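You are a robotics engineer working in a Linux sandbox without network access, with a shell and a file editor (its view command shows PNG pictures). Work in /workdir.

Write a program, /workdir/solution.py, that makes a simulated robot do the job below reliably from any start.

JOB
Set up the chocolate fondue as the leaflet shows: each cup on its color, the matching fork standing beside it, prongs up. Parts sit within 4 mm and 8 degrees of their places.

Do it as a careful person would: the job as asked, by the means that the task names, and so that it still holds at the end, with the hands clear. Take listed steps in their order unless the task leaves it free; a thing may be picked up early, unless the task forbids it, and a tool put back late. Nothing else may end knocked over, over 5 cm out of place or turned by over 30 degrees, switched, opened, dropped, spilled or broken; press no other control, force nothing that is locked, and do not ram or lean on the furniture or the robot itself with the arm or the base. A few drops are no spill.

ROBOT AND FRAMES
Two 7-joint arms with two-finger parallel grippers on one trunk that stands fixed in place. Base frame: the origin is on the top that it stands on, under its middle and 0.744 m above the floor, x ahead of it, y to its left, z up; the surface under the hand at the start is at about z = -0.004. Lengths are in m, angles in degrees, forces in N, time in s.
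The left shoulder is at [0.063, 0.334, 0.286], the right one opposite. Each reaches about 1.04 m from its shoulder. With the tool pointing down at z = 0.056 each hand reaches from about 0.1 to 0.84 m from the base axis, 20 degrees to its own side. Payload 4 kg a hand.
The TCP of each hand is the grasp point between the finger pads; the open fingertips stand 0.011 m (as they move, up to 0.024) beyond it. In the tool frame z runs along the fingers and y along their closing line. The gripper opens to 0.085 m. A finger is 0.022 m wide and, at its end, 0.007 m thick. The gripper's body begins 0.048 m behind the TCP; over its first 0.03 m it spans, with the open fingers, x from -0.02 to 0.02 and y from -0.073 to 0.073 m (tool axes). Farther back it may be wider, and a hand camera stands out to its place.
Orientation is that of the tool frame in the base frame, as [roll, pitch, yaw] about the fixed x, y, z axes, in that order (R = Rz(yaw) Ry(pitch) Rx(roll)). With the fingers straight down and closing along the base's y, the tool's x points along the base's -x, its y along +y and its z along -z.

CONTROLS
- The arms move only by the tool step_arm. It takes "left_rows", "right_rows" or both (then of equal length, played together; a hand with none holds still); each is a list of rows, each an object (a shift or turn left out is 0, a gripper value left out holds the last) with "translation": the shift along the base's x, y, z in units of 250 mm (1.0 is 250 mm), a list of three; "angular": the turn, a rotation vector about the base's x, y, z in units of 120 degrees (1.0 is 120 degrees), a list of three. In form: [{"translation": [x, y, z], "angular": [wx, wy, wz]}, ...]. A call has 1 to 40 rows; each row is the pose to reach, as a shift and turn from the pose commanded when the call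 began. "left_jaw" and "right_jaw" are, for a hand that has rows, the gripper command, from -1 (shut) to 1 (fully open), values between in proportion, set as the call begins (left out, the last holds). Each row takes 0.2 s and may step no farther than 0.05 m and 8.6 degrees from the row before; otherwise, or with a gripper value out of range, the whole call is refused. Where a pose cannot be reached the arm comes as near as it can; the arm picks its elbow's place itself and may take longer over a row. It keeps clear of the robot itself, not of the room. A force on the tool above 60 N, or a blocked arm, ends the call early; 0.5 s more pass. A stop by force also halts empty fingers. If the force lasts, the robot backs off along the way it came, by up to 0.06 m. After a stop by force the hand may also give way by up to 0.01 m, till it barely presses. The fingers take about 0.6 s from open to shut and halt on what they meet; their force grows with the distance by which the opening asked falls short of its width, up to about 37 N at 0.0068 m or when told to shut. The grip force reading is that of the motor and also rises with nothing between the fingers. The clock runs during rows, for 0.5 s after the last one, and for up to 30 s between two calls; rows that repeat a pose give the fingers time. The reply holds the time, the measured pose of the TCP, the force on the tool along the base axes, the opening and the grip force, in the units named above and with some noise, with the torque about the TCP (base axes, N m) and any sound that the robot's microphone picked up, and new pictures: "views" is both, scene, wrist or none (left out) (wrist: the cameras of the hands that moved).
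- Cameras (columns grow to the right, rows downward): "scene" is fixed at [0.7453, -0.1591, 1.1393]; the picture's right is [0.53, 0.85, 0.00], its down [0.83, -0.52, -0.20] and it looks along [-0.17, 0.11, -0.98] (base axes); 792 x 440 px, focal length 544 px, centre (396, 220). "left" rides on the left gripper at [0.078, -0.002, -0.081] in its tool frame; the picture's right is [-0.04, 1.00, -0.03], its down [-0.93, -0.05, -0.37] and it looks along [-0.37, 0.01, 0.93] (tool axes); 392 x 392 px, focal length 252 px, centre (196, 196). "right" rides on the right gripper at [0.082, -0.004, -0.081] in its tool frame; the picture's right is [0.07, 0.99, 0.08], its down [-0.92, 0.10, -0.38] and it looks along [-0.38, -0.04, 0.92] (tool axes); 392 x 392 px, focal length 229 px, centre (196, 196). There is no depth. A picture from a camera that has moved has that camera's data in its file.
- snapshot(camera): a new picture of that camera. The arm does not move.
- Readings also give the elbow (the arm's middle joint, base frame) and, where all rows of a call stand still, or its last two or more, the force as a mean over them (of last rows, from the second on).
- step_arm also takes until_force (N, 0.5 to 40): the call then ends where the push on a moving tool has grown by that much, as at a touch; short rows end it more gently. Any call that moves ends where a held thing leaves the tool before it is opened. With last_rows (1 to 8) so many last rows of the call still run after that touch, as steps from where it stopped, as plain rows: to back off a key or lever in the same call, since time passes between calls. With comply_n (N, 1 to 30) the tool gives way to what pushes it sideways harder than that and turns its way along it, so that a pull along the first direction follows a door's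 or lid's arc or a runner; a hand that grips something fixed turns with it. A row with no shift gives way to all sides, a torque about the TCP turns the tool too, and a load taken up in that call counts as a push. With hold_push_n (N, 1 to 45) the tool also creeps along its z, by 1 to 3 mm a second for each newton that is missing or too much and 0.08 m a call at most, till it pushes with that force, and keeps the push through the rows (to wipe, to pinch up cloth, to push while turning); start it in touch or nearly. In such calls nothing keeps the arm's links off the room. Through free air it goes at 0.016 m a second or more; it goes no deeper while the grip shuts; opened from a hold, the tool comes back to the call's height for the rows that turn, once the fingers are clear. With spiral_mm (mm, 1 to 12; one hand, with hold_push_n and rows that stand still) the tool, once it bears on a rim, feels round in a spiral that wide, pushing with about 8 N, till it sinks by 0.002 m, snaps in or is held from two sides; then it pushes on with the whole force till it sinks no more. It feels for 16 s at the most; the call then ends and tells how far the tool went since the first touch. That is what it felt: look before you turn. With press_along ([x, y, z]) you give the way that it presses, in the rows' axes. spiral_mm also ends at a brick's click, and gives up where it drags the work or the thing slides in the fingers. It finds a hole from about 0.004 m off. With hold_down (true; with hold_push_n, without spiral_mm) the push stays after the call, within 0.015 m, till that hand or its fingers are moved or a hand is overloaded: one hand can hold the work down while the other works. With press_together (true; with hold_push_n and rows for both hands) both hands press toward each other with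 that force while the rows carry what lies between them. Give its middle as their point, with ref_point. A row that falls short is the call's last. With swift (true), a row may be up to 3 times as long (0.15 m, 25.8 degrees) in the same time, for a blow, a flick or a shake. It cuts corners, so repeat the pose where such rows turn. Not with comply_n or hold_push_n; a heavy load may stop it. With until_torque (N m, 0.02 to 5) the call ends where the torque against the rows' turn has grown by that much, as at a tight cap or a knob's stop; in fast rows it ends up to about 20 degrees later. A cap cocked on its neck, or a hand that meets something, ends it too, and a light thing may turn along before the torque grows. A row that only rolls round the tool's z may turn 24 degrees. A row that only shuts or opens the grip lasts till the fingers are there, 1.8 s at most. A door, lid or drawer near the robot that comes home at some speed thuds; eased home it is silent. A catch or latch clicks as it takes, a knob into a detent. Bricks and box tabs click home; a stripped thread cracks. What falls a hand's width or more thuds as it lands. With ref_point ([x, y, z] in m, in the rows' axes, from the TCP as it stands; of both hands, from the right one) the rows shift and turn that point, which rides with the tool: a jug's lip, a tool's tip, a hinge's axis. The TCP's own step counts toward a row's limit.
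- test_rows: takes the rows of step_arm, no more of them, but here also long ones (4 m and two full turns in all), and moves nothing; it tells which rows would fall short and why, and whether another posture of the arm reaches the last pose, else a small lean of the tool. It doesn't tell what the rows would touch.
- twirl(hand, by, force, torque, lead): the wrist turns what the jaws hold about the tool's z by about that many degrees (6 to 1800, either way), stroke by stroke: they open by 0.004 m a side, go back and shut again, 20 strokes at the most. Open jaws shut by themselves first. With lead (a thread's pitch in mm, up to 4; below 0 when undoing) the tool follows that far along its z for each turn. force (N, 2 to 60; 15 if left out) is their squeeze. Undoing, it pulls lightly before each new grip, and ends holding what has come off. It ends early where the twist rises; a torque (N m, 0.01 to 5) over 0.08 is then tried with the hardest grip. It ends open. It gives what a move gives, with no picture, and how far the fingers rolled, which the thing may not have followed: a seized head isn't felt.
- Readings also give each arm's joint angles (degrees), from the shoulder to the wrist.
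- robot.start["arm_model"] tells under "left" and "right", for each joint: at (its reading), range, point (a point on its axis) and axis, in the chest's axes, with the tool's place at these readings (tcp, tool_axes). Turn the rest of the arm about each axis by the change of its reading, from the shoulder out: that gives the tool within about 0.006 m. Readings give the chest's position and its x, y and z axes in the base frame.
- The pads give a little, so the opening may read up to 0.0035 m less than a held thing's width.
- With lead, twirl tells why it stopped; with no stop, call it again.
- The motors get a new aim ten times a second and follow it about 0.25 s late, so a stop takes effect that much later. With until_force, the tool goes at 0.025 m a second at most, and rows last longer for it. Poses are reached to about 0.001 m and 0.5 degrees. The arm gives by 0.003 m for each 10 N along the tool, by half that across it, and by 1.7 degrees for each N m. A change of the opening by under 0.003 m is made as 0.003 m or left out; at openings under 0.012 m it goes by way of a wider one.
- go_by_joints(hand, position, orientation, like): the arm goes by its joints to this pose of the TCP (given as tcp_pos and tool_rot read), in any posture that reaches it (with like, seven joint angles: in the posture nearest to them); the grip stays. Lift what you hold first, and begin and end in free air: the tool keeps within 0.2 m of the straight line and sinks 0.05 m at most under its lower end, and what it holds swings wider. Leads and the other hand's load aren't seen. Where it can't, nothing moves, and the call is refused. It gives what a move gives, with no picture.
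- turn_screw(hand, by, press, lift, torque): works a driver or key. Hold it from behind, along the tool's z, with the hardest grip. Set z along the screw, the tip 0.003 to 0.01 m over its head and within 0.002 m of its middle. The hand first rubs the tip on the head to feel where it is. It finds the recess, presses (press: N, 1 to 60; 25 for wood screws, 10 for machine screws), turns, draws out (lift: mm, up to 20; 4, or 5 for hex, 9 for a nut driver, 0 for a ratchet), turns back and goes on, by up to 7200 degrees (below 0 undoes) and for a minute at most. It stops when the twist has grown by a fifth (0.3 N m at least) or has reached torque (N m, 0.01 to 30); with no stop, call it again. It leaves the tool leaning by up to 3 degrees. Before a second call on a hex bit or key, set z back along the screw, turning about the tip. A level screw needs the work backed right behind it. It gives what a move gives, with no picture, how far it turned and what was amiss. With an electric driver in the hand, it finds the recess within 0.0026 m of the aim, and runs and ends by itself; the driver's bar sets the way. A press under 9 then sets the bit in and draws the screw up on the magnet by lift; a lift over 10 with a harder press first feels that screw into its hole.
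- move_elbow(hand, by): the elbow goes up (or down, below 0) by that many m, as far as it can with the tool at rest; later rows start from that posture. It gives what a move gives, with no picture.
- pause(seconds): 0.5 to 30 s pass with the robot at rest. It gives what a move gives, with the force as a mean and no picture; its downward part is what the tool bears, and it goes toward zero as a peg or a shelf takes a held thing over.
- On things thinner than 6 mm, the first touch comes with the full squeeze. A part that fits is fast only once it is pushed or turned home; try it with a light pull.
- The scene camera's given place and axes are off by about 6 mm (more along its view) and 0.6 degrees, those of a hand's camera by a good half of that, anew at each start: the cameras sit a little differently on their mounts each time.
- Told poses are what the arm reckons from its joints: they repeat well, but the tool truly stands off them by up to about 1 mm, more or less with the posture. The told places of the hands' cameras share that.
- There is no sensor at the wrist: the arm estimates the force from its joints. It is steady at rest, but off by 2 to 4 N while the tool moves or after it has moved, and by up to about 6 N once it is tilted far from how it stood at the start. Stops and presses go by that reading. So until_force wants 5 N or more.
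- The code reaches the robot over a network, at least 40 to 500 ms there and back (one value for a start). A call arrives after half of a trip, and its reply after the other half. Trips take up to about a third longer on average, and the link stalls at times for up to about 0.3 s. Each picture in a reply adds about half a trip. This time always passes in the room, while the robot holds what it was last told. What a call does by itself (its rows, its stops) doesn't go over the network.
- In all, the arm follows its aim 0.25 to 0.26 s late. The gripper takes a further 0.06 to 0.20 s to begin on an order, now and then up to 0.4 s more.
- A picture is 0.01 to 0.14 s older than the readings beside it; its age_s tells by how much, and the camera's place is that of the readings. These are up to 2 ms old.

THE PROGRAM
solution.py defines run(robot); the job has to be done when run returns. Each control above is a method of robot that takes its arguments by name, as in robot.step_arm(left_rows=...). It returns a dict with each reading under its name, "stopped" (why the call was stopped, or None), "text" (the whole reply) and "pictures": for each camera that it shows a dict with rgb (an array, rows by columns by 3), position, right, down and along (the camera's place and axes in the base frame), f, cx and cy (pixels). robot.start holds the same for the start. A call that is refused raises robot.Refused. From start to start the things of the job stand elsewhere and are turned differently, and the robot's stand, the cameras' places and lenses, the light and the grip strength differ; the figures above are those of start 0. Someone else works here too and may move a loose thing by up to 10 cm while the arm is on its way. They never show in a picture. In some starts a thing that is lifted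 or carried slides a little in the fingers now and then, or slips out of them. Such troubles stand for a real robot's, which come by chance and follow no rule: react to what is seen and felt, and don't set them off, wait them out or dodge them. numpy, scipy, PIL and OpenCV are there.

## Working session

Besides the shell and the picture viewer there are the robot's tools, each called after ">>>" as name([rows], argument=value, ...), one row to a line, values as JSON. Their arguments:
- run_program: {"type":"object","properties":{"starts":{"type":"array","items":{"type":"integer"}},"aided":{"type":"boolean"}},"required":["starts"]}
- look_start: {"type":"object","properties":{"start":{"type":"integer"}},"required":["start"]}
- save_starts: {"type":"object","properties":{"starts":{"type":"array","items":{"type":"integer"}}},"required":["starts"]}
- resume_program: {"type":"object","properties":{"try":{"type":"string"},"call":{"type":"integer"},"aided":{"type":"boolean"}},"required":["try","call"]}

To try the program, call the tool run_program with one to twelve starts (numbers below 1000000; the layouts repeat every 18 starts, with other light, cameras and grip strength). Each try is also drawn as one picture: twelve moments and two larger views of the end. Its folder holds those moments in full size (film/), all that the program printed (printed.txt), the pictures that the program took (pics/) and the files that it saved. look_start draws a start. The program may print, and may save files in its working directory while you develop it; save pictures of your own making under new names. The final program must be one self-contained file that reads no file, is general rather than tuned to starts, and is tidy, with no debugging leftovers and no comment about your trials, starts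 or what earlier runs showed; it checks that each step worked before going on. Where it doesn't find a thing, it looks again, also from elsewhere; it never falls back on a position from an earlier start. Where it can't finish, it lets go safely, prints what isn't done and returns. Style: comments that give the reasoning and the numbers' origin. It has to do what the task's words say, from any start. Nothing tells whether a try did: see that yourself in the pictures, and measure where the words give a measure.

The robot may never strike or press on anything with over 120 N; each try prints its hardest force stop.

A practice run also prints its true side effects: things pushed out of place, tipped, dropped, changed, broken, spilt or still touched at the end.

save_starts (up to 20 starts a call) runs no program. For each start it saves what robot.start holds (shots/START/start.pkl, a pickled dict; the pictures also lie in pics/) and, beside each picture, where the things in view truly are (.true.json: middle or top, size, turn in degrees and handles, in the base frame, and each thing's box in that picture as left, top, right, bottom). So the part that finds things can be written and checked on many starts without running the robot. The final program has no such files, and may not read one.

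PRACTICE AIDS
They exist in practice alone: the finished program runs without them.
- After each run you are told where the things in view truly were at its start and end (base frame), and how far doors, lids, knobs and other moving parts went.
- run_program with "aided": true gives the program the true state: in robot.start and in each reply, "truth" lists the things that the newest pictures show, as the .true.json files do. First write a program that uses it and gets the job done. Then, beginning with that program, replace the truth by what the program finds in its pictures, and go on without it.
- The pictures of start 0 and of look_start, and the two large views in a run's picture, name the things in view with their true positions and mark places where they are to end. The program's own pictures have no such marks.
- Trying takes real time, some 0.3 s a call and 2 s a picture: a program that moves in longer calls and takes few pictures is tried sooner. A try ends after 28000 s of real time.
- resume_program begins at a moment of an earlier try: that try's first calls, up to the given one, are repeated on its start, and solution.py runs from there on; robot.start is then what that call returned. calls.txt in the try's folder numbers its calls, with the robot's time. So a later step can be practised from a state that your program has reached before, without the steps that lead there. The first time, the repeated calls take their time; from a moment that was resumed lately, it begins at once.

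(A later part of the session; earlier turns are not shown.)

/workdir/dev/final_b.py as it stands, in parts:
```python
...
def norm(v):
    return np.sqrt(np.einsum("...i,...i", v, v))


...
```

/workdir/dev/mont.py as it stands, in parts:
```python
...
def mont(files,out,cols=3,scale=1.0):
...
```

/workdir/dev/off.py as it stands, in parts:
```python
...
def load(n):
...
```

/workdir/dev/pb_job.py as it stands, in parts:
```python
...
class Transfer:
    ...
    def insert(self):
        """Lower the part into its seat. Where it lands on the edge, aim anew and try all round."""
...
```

>>> run_program(starts=[134,135,136,137,138,139,140,141,142,143,144,145])

```text
start 134: the program ran to its end; ended at 1114 s after 625 calls; force stops 0; side effects: none; picture: runs/037_start134/film.png
truly, at the start (base frame, m): fondue board middle [0.478, -0.083, 0.008], turned 71.0 degrees; candle holder middle [0.535, 0.158, 0.008], turned -104.0 degrees; tea light middle [0.549, 0.224, 0.008], turned -159.0 degrees; stand post middle [0.577, 0.256, 0.04], turned -24.0 degrees; stand post middle [0.518, 0.252, 0.04], turned -10.0 degrees; stand post middle [0.588, 0.294, 0.04], turned -34.0 degrees; stand post middle [0.551, 0.306, 0.04], turned 102.0 degrees; pot rest middle [0.446, 0.313, 0.011], turned -107.0 degrees; fondue pot middle [0.43, 0.195, 0.029], turned -107.0 degrees; red dipping cup middle [0.634, 0.197, 0.017], turned -55.0 degrees; red fondue fork middle [0.342, -0.447, 0.006], turned -96.0 degrees; orange dipping cup middle [0.525, -0.443, 0.017], turned 10.0 degrees; orange fondue fork middle [0.364, -0.334, 0.006], turned 79.0 degrees; yellow dipping cup middle [0.666, 0.266, 0.017], turned -135.0 degrees; yellow fondue fork middle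 [0.334, -0.522, 0.006], turned -96.0 degrees; green dipping cup middle [0.511, -0.526, 0.017], turned -6.0 degrees
truly, at the end (base frame, m): fondue board middle [0.478, -0.083, 0.008], turned 71.0 degrees; candle holder middle [0.478, -0.083, 0.021], turned -124.0 degrees; tea light middle [0.478, -0.083, 0.029], turned -103.0 degrees; stand post middle [0.423, -0.11, 0.043], turned -104.0 degrees; stand post middle [0.505, -0.139, 0.043], turned -75.0 degrees; stand post middle [0.452, -0.028, 0.043], turned -66.0 degrees; stand post middle [0.533, -0.057, 0.043], turned 68.0 degrees; pot rest middle [0.479, -0.083, 0.077], turned 160.0 degrees; fondue pot middle [0.501, -0.091, 0.103], turned 70.0 degrees; red dipping cup middle [0.387, -0.163, 0.03], turned -134.0 degrees; red fondue fork middle [0.37, -0.207, 0.091], turned -109.0 degrees; orange dipping cup middle [0.443, -0.182, 0.03], turned 34.0 degrees; orange fondue fork middle [0.428, -0.226, 0.091], turned -109.0 degrees; yellow dipping cup middle [0.501, -0.203, 0.03], turned -155.0 degrees; yellow fondue fork middle [0.485, -0.247, 0.091], turned -109.0 degrees; green dipping cup middle [0.456, 0.035, 0.03], turned 79.0 degrees
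The fondue is set up.

start 135: the program ran to its end; ended at 1157 s after 605 calls; force stops 0; side effects: none; picture: runs/037_start135/film.png
truly, at the start (base frame, m): fondue board middle [0.527, 0.052, 0.005], turned -7.0 degrees; candle holder middle [0.538, 0.351, 0.006], turned -87.0 degrees; tea light middle [0.528, 0.411, 0.005], turned -110.0 degrees; stand post middle [0.529, 0.464, 0.039], turned 178.0 degrees; stand post middle [0.467, 0.444, 0.039], turned -173.0 degrees; stand post middle [0.52, 0.505, 0.039], turned 163.0 degrees; stand post middle [0.479, 0.495, 0.039], turned -123.0 degrees; pot rest middle [0.369, 0.443, 0.009], turned -75.0 degrees; fondue pot middle [0.421, 0.329, 0.028], turned -83.0 degrees; red dipping cup middle [0.601, 0.431, 0.016], turned 42.0 degrees; red fondue fork middle [0.501, -0.301, 0.004], turned -86.0 degrees; orange dipping cup middle [0.665, -0.27, 0.016], turned -76.0 degrees; orange fondue fork middle [0.499, -0.182, 0.004], turned -90.0 degrees; yellow dipping cup middle [0.596, 0.521, 0.016], turned -179.0 degrees; yellow fondue fork middle [0.506, -0.376, 0.004], turned -86.0 degrees; green dipping cup middle [0.686, -0.335, 0.016], turned -118.0 degrees
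truly, at the end (base frame, m): fondue board middle [0.527, 0.052, 0.005], turned -7.0 degrees; stand post middle [0.488, 0.103, 0.043], turned 83.0 degrees; stand post middle [0.578, 0.092, 0.043], turned 114.0 degrees; pot rest middle [0.527, 0.053, 0.079], turned 173.0 degrees; fondue pot middle [0.523, 0.029, 0.106], turned -8.0 degrees; red dipping cup middle [0.425, 0.13, 0.029], turned 50.0 degrees; red fondue fork middle [0.377, 0.136, 0.094], turned -8.0 degrees; orange dipping cup middle [0.418, 0.066, 0.029], turned 52.0 degrees; orange fondue fork middle [0.369, 0.072, 0.094], turned -7.0 degrees; yellow dipping cup middle [0.409, 0.004, 0.029], turned 98.0 degrees; yellow fondue fork middle [0.361, 0.01, 0.094], turned 173.0 degrees; green dipping cup middle [0.646, 0.101, 0.029], turned -66.0 degrees; green fondue fork middle [0.695, 0.095, 0.094], turned -7.0 degrees; blue dipping cup middle [0.638, 0.038, 0.029], turned 159.0 degrees; blue fondue fork middle [0.687, 0.032, 0.094], turned 173.0 degrees; purple dipping cup middle [0.63, -0.025, 0.029], turned -170.0 degrees
holder: the fingers did not close on it
The fondue is set up.

start 136: the program ran to its end; ended at 1102 s after 578 calls; force stops 0; side effects: none; picture: runs/037_start136/film.png
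truly, at the start (base frame, m): fondue board middle [0.439, -0.021, 0.006], turned 67.0 degrees; candle holder middle [0.581, 0.174, 0.006], turned -67.0 degrees; tea light middle [0.598, 0.273, 0.006], turned 148.0 degrees; stand post middle [0.613, 0.309, 0.037], turned 146.0 degrees; stand post middle [0.575, 0.318, 0.037], turned -136.0 degrees; stand post middle [0.623, 0.346, 0.037], turned -178.0 degrees; stand post middle [0.585, 0.356, 0.037], turned 46.0 degrees; pot rest middle [0.481, 0.358, 0.009], turned -104.0 degrees; fondue pot middle [0.481, 0.245, 0.027], turned 89.0 degrees; red dipping cup middle [0.663, 0.243, 0.015], turned -130.0 degrees; red fondue fork middle [0.401, -0.397, 0.004], turned -106.0 degrees; orange dipping cup middle [0.572, -0.432, 0.015], turned 99.0 degrees; orange fondue fork middle [0.441, -0.299, 0.004], turned 76.0 degrees; yellow dipping cup middle [0.673, 0.331, 0.015], turned 113.0 degrees; yellow fondue fork middle [0.379, -0.471, 0.004], turned -106.0 degrees; green dipping cup middle [0.535, -0.509, 0.015], turned 87.0 degrees
truly, at the end (base frame, m): fondue board middle [0.439, -0.021, 0.006], turned 67.0 degrees; stand post middle [0.416, 0.035, 0.041], turned 123.0 degrees; stand post middle [0.461, -0.077, 0.041], turned 140.0 degrees; stand post middle [0.495, 0.002, 0.041], turned 7.0 degrees; pot rest middle [0.439, -0.02, 0.074], turned 157.0 degrees; fondue pot middle [0.46, -0.03, 0.1], turned 66.0 degrees; red dipping cup middle [0.344, -0.093, 0.028], turned -122.0 degrees; red fondue fork middle [0.326, -0.135, 0.088], turned -113.0 degrees; orange dipping cup middle [0.398, -0.116, 0.028], turned 105.0 degrees; orange fondue fork middle [0.38, -0.159, 0.088], turned -113.0 degrees; yellow dipping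 cup middle [0.453, -0.139, 0.028], turned 75.0 degrees; yellow fondue fork middle [0.435, -0.181, 0.088], turned -113.0 degrees; green dipping cup middle [0.425, 0.098, 0.028], turned 159.0 degrees; green fondue fork middle [0.443, 0.14, 0.088], turned 67.0 degrees; blue dipping cup middle [0.479, 0.075, 0.028], turned 170.0 degrees; blue fondue fork middle [0.497, 0.118, 0.088], turned 67.0 degrees
The fondue is set up.

start 137: the program ran to its end; ended at 1106 s after 569 calls; force stops 0; side effects: none; picture: runs/037_start137/film.png
truly, at the start (base frame, m): fondue board middle [0.473, 0.036, 0.006], turned 175.0 degrees; candle holder middle [0.538, 0.324, 0.006], turned -45.0 degrees; tea light middle [0.61, 0.227, 0.002], turned -67.0 degrees; stand post middle [0.529, 0.455, 0.039], turned 107.0 degrees; stand post middle [0.501, 0.421, 0.039], turned 109.0 degrees; stand post middle [0.522, 0.496, 0.039], turned 35.0 degrees; stand post middle [0.455, 0.489, 0.039], turned -94.0 degrees; pot rest middle [0.373, 0.436, 0.009], turned -80.0 degrees; fondue pot middle [0.42, 0.325, 0.028], turned -92.0 degrees; red dipping cup middle [0.609, 0.432, 0.016], turned -51.0 degrees; red fondue fork middle [0.453, -0.281, 0.003], turned -92.0 degrees; orange dipping cup middle [0.615, -0.276, 0.016], turned 18.0 degrees; orange fondue fork middle [0.464, -0.171, 0.003], turned 95.0 degrees; yellow dipping cup middle [0.576, 0.506, 0.016], turned 8.0 degrees; yellow fondue fork middle [0.451, -0.353, 0.003], turned -92.0 degrees; green dipping cup middle [0.615, -0.347, 0.016], turned 136.0 degrees
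truly, at the end (base frame, m): fondue board middle [0.473, 0.036, 0.006], turned 175.0 degrees; stand post middle [0.523, 0.078, 0.043], turned -129.0 degrees; pot rest middle [0.472, 0.036, 0.079], turned 175.0 degrees; fondue pot middle [0.477, 0.06, 0.105], turned 173.0 degrees; red dipping cup middle [0.577, -0.038, 0.029], turned -39.0 degrees; red fondue fork middle [0.626, -0.042, 0.094], turned 175.0 degrees; orange dipping cup middle [0.583, 0.026, 0.029], turned 14.0 degrees; orange fondue fork middle [0.632, 0.022, 0.094], turned 175.0 degrees; yellow dipping cup middle [0.589, 0.089, 0.029], turned -71.0 degrees; yellow fondue fork middle [0.638, 0.085, 0.094], turned -5.0 degrees; green dipping cup middle [0.358, -0.017, 0.029], turned 176.0 degrees; green fondue fork middle [0.309, -0.012, 0.094], turned 175.0 degrees; blue dipping cup middle [0.363, 0.046, 0.029], turned 167.0 degrees; blue fondue fork middle [0.314, 0.051, 0.094], turned 175.0 degrees; purple dipping cup middle [0.369, 0.109, 0.029], turned -31.0 degrees; purple fondue fork middle [0.32, 0.113, 0.094], turned -5.0 degrees
The fondue is set up.

start 138: the program ran to its end; ended at 1080 s after 548 calls; force stops 0; side effects: none; picture: runs/037_start138/film.png
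truly, at the start (base frame, m): fondue board middle [0.506, 0.016, 0.009], turned 97.0 degrees; candle holder middle [0.632, 0.199, 0.005], turned 154.0 degrees; tea light middle [0.516, 0.339, 0.009], turned -156.0 degrees; stand post middle [0.526, 0.389, 0.041], turned 74.0 degrees; stand post middle [0.487, 0.381, 0.041], turned 126.0 degrees; stand post middle [0.518, 0.428, 0.041], turned 74.0 degrees; stand post middle [0.465, 0.443, 0.041], turned 100.0 degrees; pot rest middle [0.397, 0.38, 0.012], turned -78.0 degrees; fondue pot middle [0.415, 0.257, 0.031], turned 127.0 degrees; red dipping cup middle [0.613, 0.359, 0.018], turned -132.0 degrees; red fondue fork middle [0.548, -0.341, 0.007], turned -79.0 degrees; orange dipping cup middle [0.69, -0.291, 0.019], turned 162.0 degrees; orange fondue fork middle [0.512, -0.214, 0.007], turned 95.0 degrees; yellow dipping cup middle [0.592, 0.432, 0.018], turned 10.0 degrees; yellow fondue fork middle [0.563, -0.422, 0.007], turned -79.0 degrees; green dipping cup middle [0.735, -0.374, 0.019], turned -106.0 degrees
truly, at the end (base frame, m): fondue board middle [0.506, 0.016, 0.009], turned 97.0 degrees; stand post middle [0.556, -0.022, 0.045], turned 25.0 degrees; stand post middle [0.545, 0.065, 0.045], turned 62.0 degrees; pot rest middle [0.507, 0.016, 0.08], turned -83.0 degrees; fondue pot middle [0.531, 0.019, 0.106], turned 97.0 degrees; red dipping cup middle [0.459, -0.099, 0.032], turned -140.0 degrees; red fondue fork middle [0.465, -0.145, 0.094], turned 97.0 degrees; orange dipping cup middle [0.52, -0.091, 0.032], turned -177.0 degrees; orange fondue fork middle [0.526, -0.139, 0.094], turned -83.0 degrees; yellow dipping cup middle [0.581, -0.084, 0.032], turned -9.0 degrees; yellow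 fondue fork middle [0.587, -0.13, 0.094], turned 97.0 degrees; green dipping cup middle [0.433, 0.115, 0.032], turned -54.0 degrees; green fondue fork middle [0.427, 0.161, 0.094], turned 97.0 degrees; blue dipping cup middle [0.493, 0.122, 0.032], turned -120.0 degrees; blue fondue fork middle [0.487, 0.168, 0.094], turned 97.0 degrees; purple dipping cup middle [0.554, 0.13, 0.032], turned 25.0 degrees
The fondue is set up.

start 139: the program ran to its end; ended at 1646 s after 866 calls; force stops 0; side effects: none; picture: runs/037_start139/film.png
truly, at the start (base frame, m): fondue board middle [0.486, -0.049, 0.002], turned 105.0 degrees; candle holder middle [0.577, 0.184, 0.003], turned 28.0 degrees; tea light middle [0.591, 0.248, 0.002], turned -176.0 degrees; stand post middle [0.59, 0.323, 0.034], turned 163.0 degrees; stand post middle [0.551, 0.324, 0.034], turned 36.0 degrees; stand post middle [0.584, 0.39, 0.034], turned -81.0 degrees; stand post middle [0.551, 0.363, 0.034], turned -9.0 degrees; pot rest middle [0.449, 0.342, 0.006], turned -94.0 degrees; fondue pot middle [0.462, 0.232, 0.024], turned 103.0 degrees; red dipping cup middle [0.645, 0.279, 0.012], turned -137.0 degrees; red fondue fork middle [0.38, -0.388, 0.001], turned -102.0 degrees; orange dipping cup middle [0.538, -0.418, 0.012], turned 95.0 degrees; orange fondue fork middle [0.415, -0.277, 0.001], turned 79.0 degrees; yellow dipping cup middle [0.644, 0.353, 0.012], turned -109.0 degrees; yellow fondue fork middle [0.364, -0.462, 0.001], turned -102.0 degrees; green dipping cup middle [0.515, -0.486, 0.012], turned -5.0 degrees
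truly, at the end (base frame, m): fondue board middle [0.486, -0.049, 0.002], turned 105.0 degrees; candle holder middle [0.486, -0.049, 0.016], turned 73.0 degrees; stand post middle [0.433, -0.019, 0.038], turned 120.0 degrees; stand post middle [0.539, -0.079, 0.038], turned -52.0 degrees; stand post middle [0.456, -0.102, 0.038], turned -141.0 degrees; stand post middle [0.516, 0.004, 0.038], turned -52.0 degrees; pot rest middle [0.487, -0.049, 0.072], turned 105.0 degrees; fondue pot middle [0.509, -0.042, 0.097], turned 107.0 degrees; red dipping cup middle [0.456, -0.166, 0.025], turned -137.0 degrees; red fondue fork middle [0.469, -0.211, 0.086], turned -75.0 degrees; orange dipping cup middle [0.514, -0.149, 0.025], turned 81.0 degrees; orange fondue fork middle [0.527, -0.194, 0.086], turned 105.0 degrees; yellow dipping cup middle [0.572, -0.134, 0.025], turned -123.0 degrees; yellow fondue fork middle [0.584, -0.179, 0.086], turned 106.0 degrees; green dipping cup middle [0.4, 0.037, 0.025], turned 101.0 degrees; green fondue fork middle [0.388, 0.081, 0.086], turned 105.0 degrees
blue cup: it is no longer where it was
green fork: it does not sit right
The fondue is set up.

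start 140: the program ran to its end; ended at 1004 s after 539 calls; force stops 0; side effects: none; picture: runs/037_start140/film.png
truly, at the start (base frame, m): fondue board middle [0.478, 0.121, 0.007], turned 96.0 degrees; candle holder middle [0.512, 0.41, 0.008], turned -141.0 degrees; tea light middle [0.5, 0.466, 0.007], turned 68.0 degrees; stand post middle [0.47, 0.527, 0.04], turned -119.0 degrees; stand post middle [0.432, 0.515, 0.04], turned -74.0 degrees; stand post middle [0.445, 0.591, 0.04], turned -136.0 degrees; stand post middle [0.42, 0.553, 0.04], turned -136.0 degrees; pot rest middle [0.323, 0.488, 0.011], turned -72.0 degrees; fondue pot middle [0.374, 0.381, 0.029], turned -88.0 degrees; red dipping cup middle [0.55, 0.508, 0.017], turned 178.0 degrees; red fondue fork middle [0.506, -0.226, 0.005], turned -81.0 degrees; orange dipping cup middle [0.654, -0.183, 0.017], turned 142.0 degrees; orange fondue fork middle [0.477, -0.11, 0.005], turned 87.0 degrees; yellow dipping cup middle [0.529, 0.581, 0.017], turned 36.0 degrees; yellow fondue fork middle [0.519, -0.304, 0.005], turned -81.0 degrees; green dipping cup middle [0.663, -0.265, 0.017], turned 127.0 degrees
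truly, at the end (base frame, m): fondue board middle [0.478, 0.121, 0.007], turned 96.0 degrees; stand post middle [0.517, 0.169, 0.044], turned -176.0 degrees; pot rest middle [0.477, 0.121, 0.078], turned -174.0 degrees; fondue pot middle [0.501, 0.124, 0.104], turned 98.0 degrees; red dipping cup middle [0.429, 0.008, 0.03], turned 64.0 degrees; red fondue fork middle [0.434, -0.038, 0.092], turned -84.0 degrees; orange dipping cup middle [0.49, 0.015, 0.03], turned 118.0 degrees; orange fondue fork middle [0.494, -0.031, 0.092], turned -83.0 degrees; yellow dipping cup middle [0.55, 0.022, 0.03], turned -18.0 degrees; yellow fondue fork middle [0.555, -0.025, 0.092], turned -84.0 degrees; green dipping cup middle [0.406, 0.221, 0.03], turned 162.0 degrees; green fondue fork middle [0.401, 0.267, 0.092], turned -84.0 degrees; blue dipping cup middle [0.466, 0.227, 0.03], turned 98.0 degrees; blue fondue fork middle [0.461, 0.274, 0.092], turned -84.0 degrees; purple dipping cup middle [0.527, 0.234, 0.03], turned 41.0 degrees; purple fondue fork middle [0.522, 0.28, 0.092], turned -84.0 degrees
The fondue is set up.

start 141: the program ran to its end; ended at 1170 s after 564 calls; force stops 0; side effects: none; picture: runs/037_start141/film.png
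truly, at the start (base frame, m): fondue board middle [0.478, 0.026, 0.009], turned 89.0 degrees; candle holder middle [0.572, 0.295, 0.01], turned -163.0 degrees; tea light middle [0.554, 0.371, 0.009], turned -135.0 degrees; stand post middle [0.597, 0.428, 0.043], turned -115.0 degrees; stand post middle [0.536, 0.404, 0.043], turned 114.0 degrees; stand post middle [0.568, 0.479, 0.043], turned -62.0 degrees; stand post middle [0.518, 0.493, 0.043], turned -55.0 degrees; pot rest middle [0.423, 0.432, 0.013], turned -82.0 degrees; fondue pot middle [0.451, 0.31, 0.032], turned -110.0 degrees; red dipping cup middle [0.645, 0.408, 0.019], turned -77.0 degrees; red fondue fork middle [0.453, -0.321, 0.007], turned -93.0 degrees; orange dipping cup middle [0.591, -0.32, 0.019], turned 0.0 degrees; orange fondue fork middle [0.461, -0.21, 0.007], turned 85.0 degrees; yellow dipping cup middle [0.646, 0.488, 0.019], turned -155.0 degrees; yellow fondue fork middle [0.449, -0.394, 0.007], turned -93.0 degrees; green dipping cup middle [0.629, -0.39, 0.019], turned -142.0 degrees
truly, at the end (base frame, m): fondue board middle [0.478, 0.026, 0.009], turned 89.0 degrees; stand post middle [0.525, 0.071, 0.047], turned -115.0 degrees; stand post middle [0.523, -0.021, 0.047], turned -117.0 degrees; pot rest middle [0.479, 0.027, 0.083], turned 179.0 degrees; fondue pot middle [0.503, 0.026, 0.11], turned 91.0 degrees; red dipping cup middle [0.412, -0.083, 0.033], turned -79.0 degrees; red fondue fork middle [0.411, -0.132, 0.098], turned -91.0 degrees; orange dipping cup middle [0.475, -0.085, 0.033], turned 23.0 degrees; orange fondue fork middle [0.474, -0.134, 0.098], turned -91.0 degrees; yellow dipping cup middle [0.539, -0.086, 0.033], turned 173.0 degrees; yellow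 fondue fork middle [0.538, -0.135, 0.098], turned -92.0 degrees; green dipping cup middle [0.418, 0.139, 0.033], turned -85.0 degrees; green fondue fork middle [0.418, 0.188, 0.098], turned -91.0 degrees; blue dipping cup middle [0.481, 0.137, 0.033], turned 120.0 degrees; blue fondue fork middle [0.482, 0.186, 0.098], turned 88.0 degrees; purple dipping cup middle [0.545, 0.135, 0.033], turned -46.0 degrees
The fondue is set up.

start 142: the program ran to its end; ended at 1304 s after 685 calls; force stops 0; side effects: none; picture: runs/037_start142/film.png
truly, at the start (base frame, m): fondue board middle [0.503, 0.059, 0.006], turned 84.0 degrees; candle holder middle [0.577, 0.328, 0.006], turned -65.0 degrees; tea light middle [0.596, 0.388, 0.006], turned 126.0 degrees; stand post middle [0.608, 0.423, 0.038], turned 6.0 degrees; stand post middle [0.568, 0.428, 0.038], turned 153.0 degrees; stand post middle [0.613, 0.463, 0.038], turned 21.0 degrees; stand post middle [0.549, 0.478, 0.038], turned 116.0 degrees; pot rest middle [0.466, 0.458, 0.01], turned 81.0 degrees; fondue pot middle [0.471, 0.335, 0.028], turned -134.0 degrees; red dipping cup middle [0.653, 0.376, 0.016], turned 59.0 degrees; red fondue fork middle [0.443, -0.319, 0.004], turned -95.0 degrees; orange dipping cup middle [0.622, -0.318, 0.016], turned -70.0 degrees; orange fondue fork middle [0.454, -0.202, 0.004], turned 84.0 degrees; yellow dipping cup middle [0.67, 0.455, 0.016], turned 99.0 degrees; yellow fondue fork middle [0.436, -0.4, 0.004], turned -95.0 degrees; green dipping cup middle [0.602, -0.384, 0.016], turned -161.0 degrees
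truly, at the end (base frame, m): fondue board middle [0.503, 0.059, 0.006], turned 84.0 degrees; stand post middle [0.543, 0.011, 0.042], turned -68.0 degrees; stand post middle [0.464, 0.108, 0.042], turned 110.0 degrees; stand post middle [0.552, 0.099, 0.042], turned -8.0 degrees; pot rest middle [0.503, 0.06, 0.077], turned -6.0 degrees; fondue pot middle [0.528, 0.058, 0.103], turned 85.0 degrees; red dipping cup middle [0.431, -0.041, 0.029], turned 54.0 degrees; red fondue fork middle [0.426, -0.088, 0.091], turned -96.0 degrees; orange dipping cup middle [0.493, -0.048, 0.029], turned -106.0 degrees; orange fondue fork middle [0.486, -0.095, 0.091], turned -96.0 degrees; yellow dipping cup middle [0.554, -0.055, 0.029], turned 58.0 degrees; yellow fondue fork middle [0.549, -0.102, 0.091], turned -96.0 degrees; green dipping cup middle [0.454, 0.173, 0.029], turned -106.0 degrees; green fondue fork middle [0.459, 0.22, 0.091], turned -96.0 degrees; blue dipping cup middle [0.515, 0.166, 0.029], turned 84.0 degrees; blue fondue fork middle [0.52, 0.213, 0.091], turned 84.0 degrees
blue cup: it is no longer where it was
holder: stopped in row 2 (left hand): the held thing left the tool; the commanded pose is now the measured one
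The fondue is set up.

start 143: the program ran to its end; ended at 1134 s after 619 calls; force stops 0; side effects: none; picture: runs/037_start143/film.png
truly, at the start (base frame, m): fondue board middle [0.51, 0.079, 0.003], turned 95.0 degrees; candle holder middle [0.531, 0.366, 0.003], turned -3.0 degrees; tea light middle [0.498, 0.413, 0.003], turned -8.0 degrees; stand post middle [0.499, 0.487, 0.036], turned -102.0 degrees; stand post middle [0.461, 0.472, 0.036], turned 109.0 degrees; stand post middle [0.484, 0.525, 0.036], turned -150.0 degrees; stand post middle [0.434, 0.53, 0.036], turned 87.0 degrees; pot rest middle [0.356, 0.448, 0.007], turned -69.0 degrees; fondue pot middle [0.418, 0.321, 0.025], turned -62.0 degrees; red dipping cup middle [0.58, 0.482, 0.013], turned 118.0 degrees; red fondue fork middle [0.507, -0.287, 0.001], turned -82.0 degrees; orange dipping cup middle [0.653, -0.233, 0.013], turned -106.0 degrees; orange fondue fork middle [0.481, -0.167, 0.001], turned 106.0 degrees; yellow dipping cup middle [0.547, 0.535, 0.013], turned 70.0 degrees; yellow fondue fork middle [0.518, -0.367, 0.001], turned -82.0 degrees; green dipping cup middle [0.669, -0.339, 0.013], turned -62.0 degrees
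truly, at the end (base frame, m): fondue board middle [0.51, 0.079, 0.003], turned 95.0 degrees; stand post middle [0.552, 0.128, 0.04], turned 32.0 degrees; pot rest middle [0.511, 0.078, 0.075], turned 5.0 degrees; fondue pot middle [0.535, 0.082, 0.102], turned 96.0 degrees; red dipping cup middle [0.458, -0.035, 0.027], turned 106.0 degrees; red fondue fork middle [0.462, -0.083, 0.09], turned 95.0 degrees; orange dipping cup middle [0.519, -0.03, 0.027], turned -117.0 degrees; orange fondue fork middle [0.524, -0.077, 0.09], turned -85.0 degrees; yellow dipping cup middle [0.582, -0.024, 0.027], turned 45.0 degrees; yellow fondue fork middle [0.586, -0.073, 0.09], turned 95.0 degrees; green dipping cup middle [0.439, 0.182, 0.027], turned -13.0 degrees; green fondue fork middle [0.435, 0.23, 0.09], turned 95.0 degrees; blue dipping cup middle [0.502, 0.187, 0.027], turned -90.0 degrees; blue fondue fork middle [0.497, 0.235, 0.09], turned 95.0 degrees; purple dipping cup middle [0.563, 0.193, 0.027], turned 100.0 degrees; purple fondue fork middle [0.56, 0.241, 0.09], turned -85.0 degrees
orange cup: it is no longer where it was
The fondue is set up.

start 144: the program ran to its end; ended at 1357 s after 607 calls; force stops 0; side effects: none; picture: runs/037_start144/film.png
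truly, at the start (base frame, m): fondue board middle [0.512, -0.063, 0.007], turned -24.0 degrees; candle holder middle [0.53, 0.091, 0.004], turned 85.0 degrees; tea light middle [0.597, 0.061, 0.004], turned 54.0 degrees; stand post middle [0.596, 0.295, 0.04], turned 171.0 degrees; stand post middle [0.557, 0.303, 0.04], turned 159.0 degrees; stand post middle [0.593, 0.361, 0.04], turned -64.0 degrees; stand post middle [0.545, 0.347, 0.04], turned -121.0 degrees; pot rest middle [0.459, 0.34, 0.011], turned -102.0 degrees; fondue pot middle [0.46, 0.209, 0.029], turned -109.0 degrees; red dipping cup middle [0.636, 0.243, 0.017], turned 45.0 degrees; red fondue fork middle [0.404, -0.41, 0.006], turned -103.0 degrees; orange dipping cup middle [0.566, -0.438, 0.017], turned -83.0 degrees; orange fondue fork middle [0.433, -0.292, 0.006], turned 71.0 degrees; yellow dipping cup middle [0.665, 0.319, 0.017], turned 39.0 degrees; yellow fondue fork middle [0.388, -0.484, 0.006], turned -103.0 degrees; green dipping cup middle [0.555, -0.515, 0.017], turned 15.0 degrees
truly, at the end (base frame, m): fondue board middle [0.512, -0.063, 0.007], turned -24.0 degrees; stand post middle [0.49, -0.005, 0.044], turned 145.0 degrees; stand post middle [0.454, -0.085, 0.044], turned 162.0 degrees; stand post middle [0.569, -0.04, 0.044], turned -160.0 degrees; pot rest middle [0.512, -0.062, 0.078], turned 156.0 degrees; fondue pot middle [0.503, -0.084, 0.104], turned -24.0 degrees; red dipping cup middle [0.44, 0.036, 0.03], turned 67.0 degrees; red fondue fork middle [0.396, 0.055, 0.092], turned -23.0 degrees; orange dipping cup middle [0.415, -0.019, 0.03], turned 13.0 degrees; orange fondue fork middle [0.372, -0.002, 0.092], turned -24.0 degrees; yellow dipping cup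 middle [0.391, -0.076, 0.03], turned -46.0 degrees; yellow fondue fork middle [0.348, -0.057, 0.092], turned 156.0 degrees; green dipping cup middle [0.634, -0.05, 0.03], turned 50.0 degrees; green fondue fork middle [0.676, -0.068, 0.092], turned -24.0 degrees; blue dipping cup middle [0.609, -0.106, 0.03], turned 169.0 degrees; blue fondue fork middle [0.652, -0.124, 0.092], turned 157.0 degrees
The fondue is set up.

start 145: the program ran to its end; ended at 1028 s after 543 calls; force stops 0; side effects: none; picture: runs/037_start145/film.png
truly, at the start (base frame, m): fondue board middle [0.437, 0.044, 0.004], turned 102.0 degrees; candle holder middle [0.599, 0.212, 0.001], turned 126.0 degrees; tea light middle [0.473, 0.383, 0.004], turned -114.0 degrees; stand post middle [0.475, 0.428, 0.036], turned -134.0 degrees; stand post middle [0.437, 0.417, 0.036], turned -7.0 degrees; stand post middle [0.464, 0.466, 0.036], turned 149.0 degrees; stand post middle [0.403, 0.442, 0.036], turned 139.0 degrees; pot rest middle [0.334, 0.405, 0.008], turned -74.0 degrees; fondue pot middle [0.369, 0.294, 0.026], turned 133.0 degrees; red dipping cup middle [0.562, 0.402, 0.014], turned 22.0 degrees; red fondue fork middle [0.549, -0.313, 0.003], turned -88.0 degrees; orange dipping cup middle [0.696, -0.296, 0.014], turned -35.0 degrees; orange fondue fork middle [0.551, -0.194, 0.003], turned 91.0 degrees; yellow dipping cup middle [0.515, 0.485, 0.014], turned -169.0 degrees; yellow fondue fork middle [0.552, -0.39, 0.003], turned -88.0 degrees; green dipping cup middle [0.7, -0.37, 0.014], turned -14.0 degrees
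truly, at the end (base frame, m): fondue board middle [0.437, 0.044, 0.004], turned 102.0 degrees; stand post middle [0.488, 0.011, 0.04], turned -26.0 degrees; stand post middle [0.47, 0.096, 0.04], turned 91.0 degrees; pot rest middle [0.438, 0.044, 0.074], turned 102.0 degrees; fondue pot middle [0.461, 0.049, 0.099], turned 104.0 degrees; red dipping cup middle [0.4, -0.071, 0.027], turned -71.0 degrees; red fondue fork middle [0.409, -0.116, 0.088], turned -78.0 degrees; orange dipping cup middle [0.459, -0.059, 0.027], turned -53.0 degrees; orange fondue fork middle [0.469, -0.104, 0.088], turned -78.0 degrees; yellow dipping cup middle [0.518, -0.045, 0.027], turned 174.0 degrees; yellow fondue fork middle [0.528, -0.092, 0.088], turned 102.0 degrees; green dipping cup middle [0.356, 0.135, 0.027], turned 89.0 degrees; green fondue fork middle [0.347, 0.179, 0.088], turned -78.0 degrees; blue dipping cup middle [0.415, 0.147, 0.027], turned -144.0 degrees; blue fondue fork middle [0.406, 0.193, 0.088], turned 102.0 degrees; purple dipping cup middle [0.474, 0.159, 0.027], turned 99.0 degrees
The fondue is set up.
```

```bash
cd /workdir; cmp solution.py dev/final_b.py && echo same; wc -l solution.py; ls runs | tail -15; ls runs/037_start142; ls runs/037_start142/pics | tail -12; cat runs/037_start142/printed.txt
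```

```text
same
1795 solution.py
035_start131
036_start132
036_start133
037_start134
037_start135
037_start136
037_start137
037_start138
037_start139
037_start140
037_start141
037_start142
037_start143
037_start144
037_start145
calls.txt
film
film.png
pics
printed.txt
solution.py
699_left.json
699_left.png
710_right.json
710_right.png
720_right.json
720_right.png
733_left.json
733_left.png
736_left.json
736_left.png
739_left.json
739_left.png
blue cup: it is no longer where it was
holder: stopped in row 2 (left hand): the held thing left the tool; the commanded pose is now the measured one
The fondue is set up.
```

```bash
cd /workdir; cat dev/mont.py; cat dev/st.py
```

```text
import sys, numpy as np, cv2
def mont(files,out,cols=3,scale=1.0):
    ims=[cv2.imread(f) if isinstance(f,str) else f for f in files]
    ims=[cv2.resize(i,None,fx=scale,fy=scale,interpolation=cv2.INTER_CUBIC) for i in ims]
    h=max(i.shape[0] for i in ims); w=max(i.shape[1] for i in ims)
    rows=(len(ims)+cols-1)//cols
    g=np.zeros((rows*h,cols*w,3),np.uint8)
    for k,i in enumerate(ims):
        if isinstance(files[k],str): cv2.putText(i,files[k].split('/')[-1],(2,12),0,0.4,(0,255,255),1)
        g[k//cols*h:k//cols*h+i.shape[0],k%cols*w:k%cols*w+i.shape[1]]=i
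    cv2.imwrite(out,g)
if __name__=='__main__':
    mont(sys.argv[4:],sys.argv[1],int(sys.argv[2]),float(sys.argv[3]))
exec(open('dev/rec.py').read())
def state(run,n):
    """the scene as it was at the last travel begun at or before call n"""
    d='runs/'+run.replace('_','_start'); ST=pickle.load(open(d+'/states.pkl','rb')); s=ST[max(k for k in ST if k<=n)]
    r=Rec(run); sc=Scene(r.arms); size=s['size']; K=sc.kinds=catalogue(size); sc.leaflets=[]; sc.rec=r
    for nm,half,p,R in s['fx']:
        t=Thing(tray(half/MM) if nm=='tray' else K[nm],Pose(p,R))
        if nm=='table': sc.table=t
        elif nm=='board': sc.board=t
        elif nm!='pillar': getattr(sc,nm+'s').append(t)
    for nm,pose,seat,sink,play,seated,origin in s['parts']:
        P=Part(K[nm],seat/size,sink/size,play/MM); P.pose=pose and Pose(*pose); P.seated=seated; P.origin=origin and Pose(*origin); sc.parts.append(P)
    for a,(aim,j,o,load,me,off) in zip(sc.arms,s['arms']):
        a.correct(me,off); a.pose=a.aim=Pose(*aim); a.joints=j; a.opening=o; a.load=load and Thing(K[load[0]],Pose(*load[1]))
    return sc,sc.arms[s['side']=='right'],Pose(*s['goal'])
```

View /workdir/runs/037_start142/film.png

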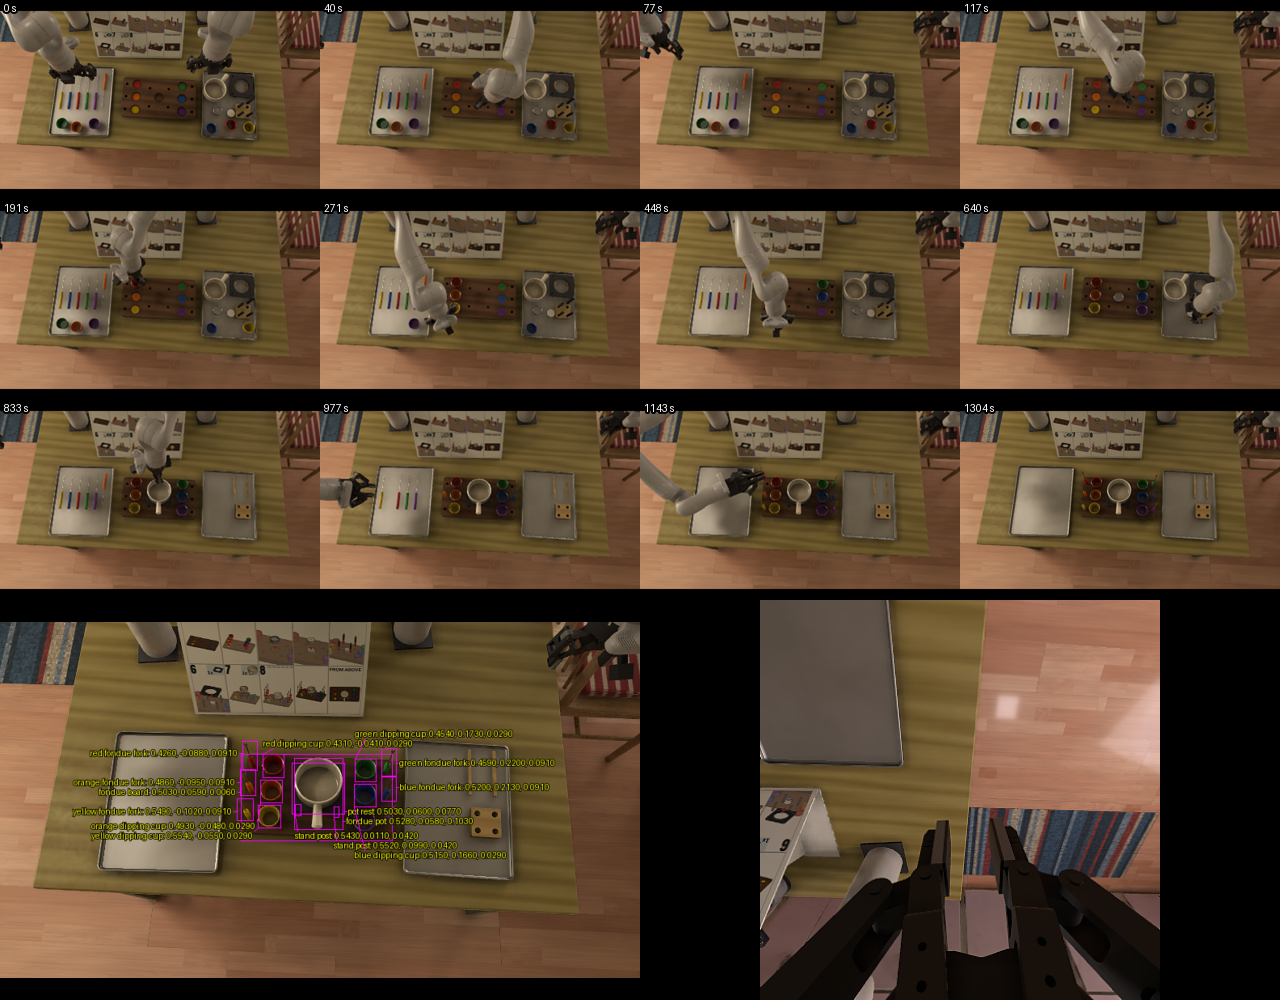

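```bash
cd /workdir; for s in 134 135 136 137 138 139 140 141 142 143 144 145; do echo "$s: $(ls runs/037_start$s/pics/*.png | tail -4 | xargs -n1 basename | tr '\n' ' ')  | $(ls runs/037_start$s/film | tr '\n' ' ')"; done; tail -30 runs/037_start142/calls.txt | cut -c1-200
```

```text
134: 661_right.png 672_right.png 675_right.png 678_right.png   | 00_0s.png 01_41s.png 02_79s.png 03_118s.png 04_194s.png 05_271s.png 06_372s.png 07_512s.png 08_699s.png 09_819s.png 10_960s.png 11_1114s.png 
135: 638_right.png 650_left.png 653_left.png 656_left.png   | 00_0s.png 01_41s.png 02_78s.png 03_119s.png 04_204s.png 05_286s.png 06_359s.png 07_516s.png 08_712s.png 09_881s.png 10_1035s.png 11_1157s.png 
136: 614_right.png 624_right.png 628_right.png 631_right.png   | 00_0s.png 01_40s.png 02_75s.png 03_116s.png 04_190s.png 05_268s.png 06_374s.png 07_512s.png 08_706s.png 09_833s.png 10_977s.png 11_1102s.png 
137: 603_right.png 615_left.png 618_left.png 622_left.png   | 00_0s.png 01_39s.png 02_76s.png 03_112s.png 04_186s.png 05_263s.png 06_367s.png 07_508s.png 08_717s.png 09_842s.png 10_982s.png 11_1106s.png 
138: 583_right.png 594_left.png 597_left.png 600_left.png   | 00_0s.png 01_38s.png 02_74s.png 03_109s.png 04_188s.png 05_269s.png 06_334s.png 07_462s.png 08_640s.png 09_791s.png 10_930s.png 11_1080s.png 
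139: 907_right.png 918_right.png 922_right.png 925_right.png   | 00_0s.png 01_50s.png 02_88s.png 03_169s.png 04_240s.png 05_400s.png 06_554s.png 07_807s.png 08_942s.png 09_1192s.png 10_1395s.png 11_1646s.png 
140: 570_right.png 583_left.png 586_left.png 589_left.png   | 00_0s.png 01_39s.png 02_66s.png 03_102s.png 04_179s.png 05_253s.png 06_315s.png 07_435s.png 08_598s.png 09_780s.png 10_867s.png 11_1004s.png 
141: 600_right.png 611_left.png 614_left.png 617_left.png   | 00_0s.png 01_42s.png 02_79s.png 03_113s.png 04_190s.png 05_273s.png 06_419s.png 07_583s.png 08_765s.png 09_895s.png 10_1049s.png 11_1170s.png 
142: 720_right.png 733_left.png 736_left.png 739_left.png   | 00_0s.png 01_40s.png 02_77s.png 03_117s.png 04_191s.png 05_271s.png 06_448s.png 07_640s.png 08_833s.png 09_977s.png 10_1143s.png 11_1304s.png 
143: 651_right.png 664_left.png 667_left.png 670_left.png   | 00_0s.png 01_38s.png 02_74s.png 03_100s.png 04_175s.png 05_268s.png 06_377s.png 07_521s.png 08_718s.png 09_842s.png 10_986s.png 11_1134s.png 
144: 647_right.png 657_right.png 660_right.png 663_right.png   | 00_0s.png 01_43s.png 02_91s.png 03_138s.png 04_217s.png 05_306s.png 06_475s.png 07_655s.png 08_810s.png 09_948s.png 10_1197s.png 11_1357s.png 
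145: 577_right.png 588_left.png 591_left.png 594_left.png   | 00_0s.png 01_41s.png 02_80s.png 03_104s.png 04_176s.png 05_245s.png 06_338s.png 07_468s.png 08_645s.png 09_757s.png 10_888s.png 11_1028s.png 
656 1248.5 s step_arm
657 1249.6 s step_arm
658 1252.7 s step_arm
659 1253.9 s step_arm
660 1255.0 s step_arm
661 1256.3 s step_arm
662 1258.7 s go_by_joints
663 1261.1 s go_by_joints
664 1261.2 s snapshot
665 1262.2 s step_arm
666 1265.3 s step_arm
667 1266.5 s step_arm
668 1269.6 s step_arm
669 1270.8 s step_arm
670 1271.9 s step_arm
671 1273.4 s step_arm
672 1275.8 s go_by_joints
673 1277.9 s go_by_joints
674 1280.5 s go_by_joints
675 1282.8 s go_by_joints
676 1283.1 s snapshot
677 1286.0 s go_by_joints
678 1288.5 s go_by_joints
679 1288.7 s snapshot
680 1291.5 s go_by_joints
681 1294.2 s go_by_joints
682 1294.3 s snapshot
683 1299.8 s go_by_joints
684 1303.3 s go_by_joints
685 1304.2 s go_by_joints
```

```bash
cd /workdir; cat > /tmp/m.py <<'E'
import glob,cv2,json,numpy as np,sys
sys.path.insert(0,'dev')
from mont import mont
for gi,grp in enumerate([(134,135,136),(137,138,139),(140,141,142),(143,144,145)]):
    ims=[]
    for s in grp:
        fs=sorted(glob.glob(f'runs/037_start{s}/pics/*.png'))
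        last=fs[-3:]
        # earlier picture with the same camera place as one of the last
        pos=[np.array(json.load(open(f[:-4]+'.json'))['position']) for f in fs]
        cand=[(np.linalg.norm(pos[i]-pos[j]),fs[i]) for i in range(len(fs)//3,len(fs)-3) for j in (-1,-2,-3)]
        cand.sort()
        for f in [cand[0][1]]+last:
            i=cv2.imread(f); i=np.clip((i/255.)**0.75*255,0,255).astype(np.uint8)
            cv2.putText(i,f'{s} '+f.split('/')[-1],(2,12),0,0.4,(0,255,255),1); ims.append(i)
    mont(ims,f'/tmp/end{gi}.png',4,1.0)
E
python /tmp/m.py
```

```text
(no output)
```

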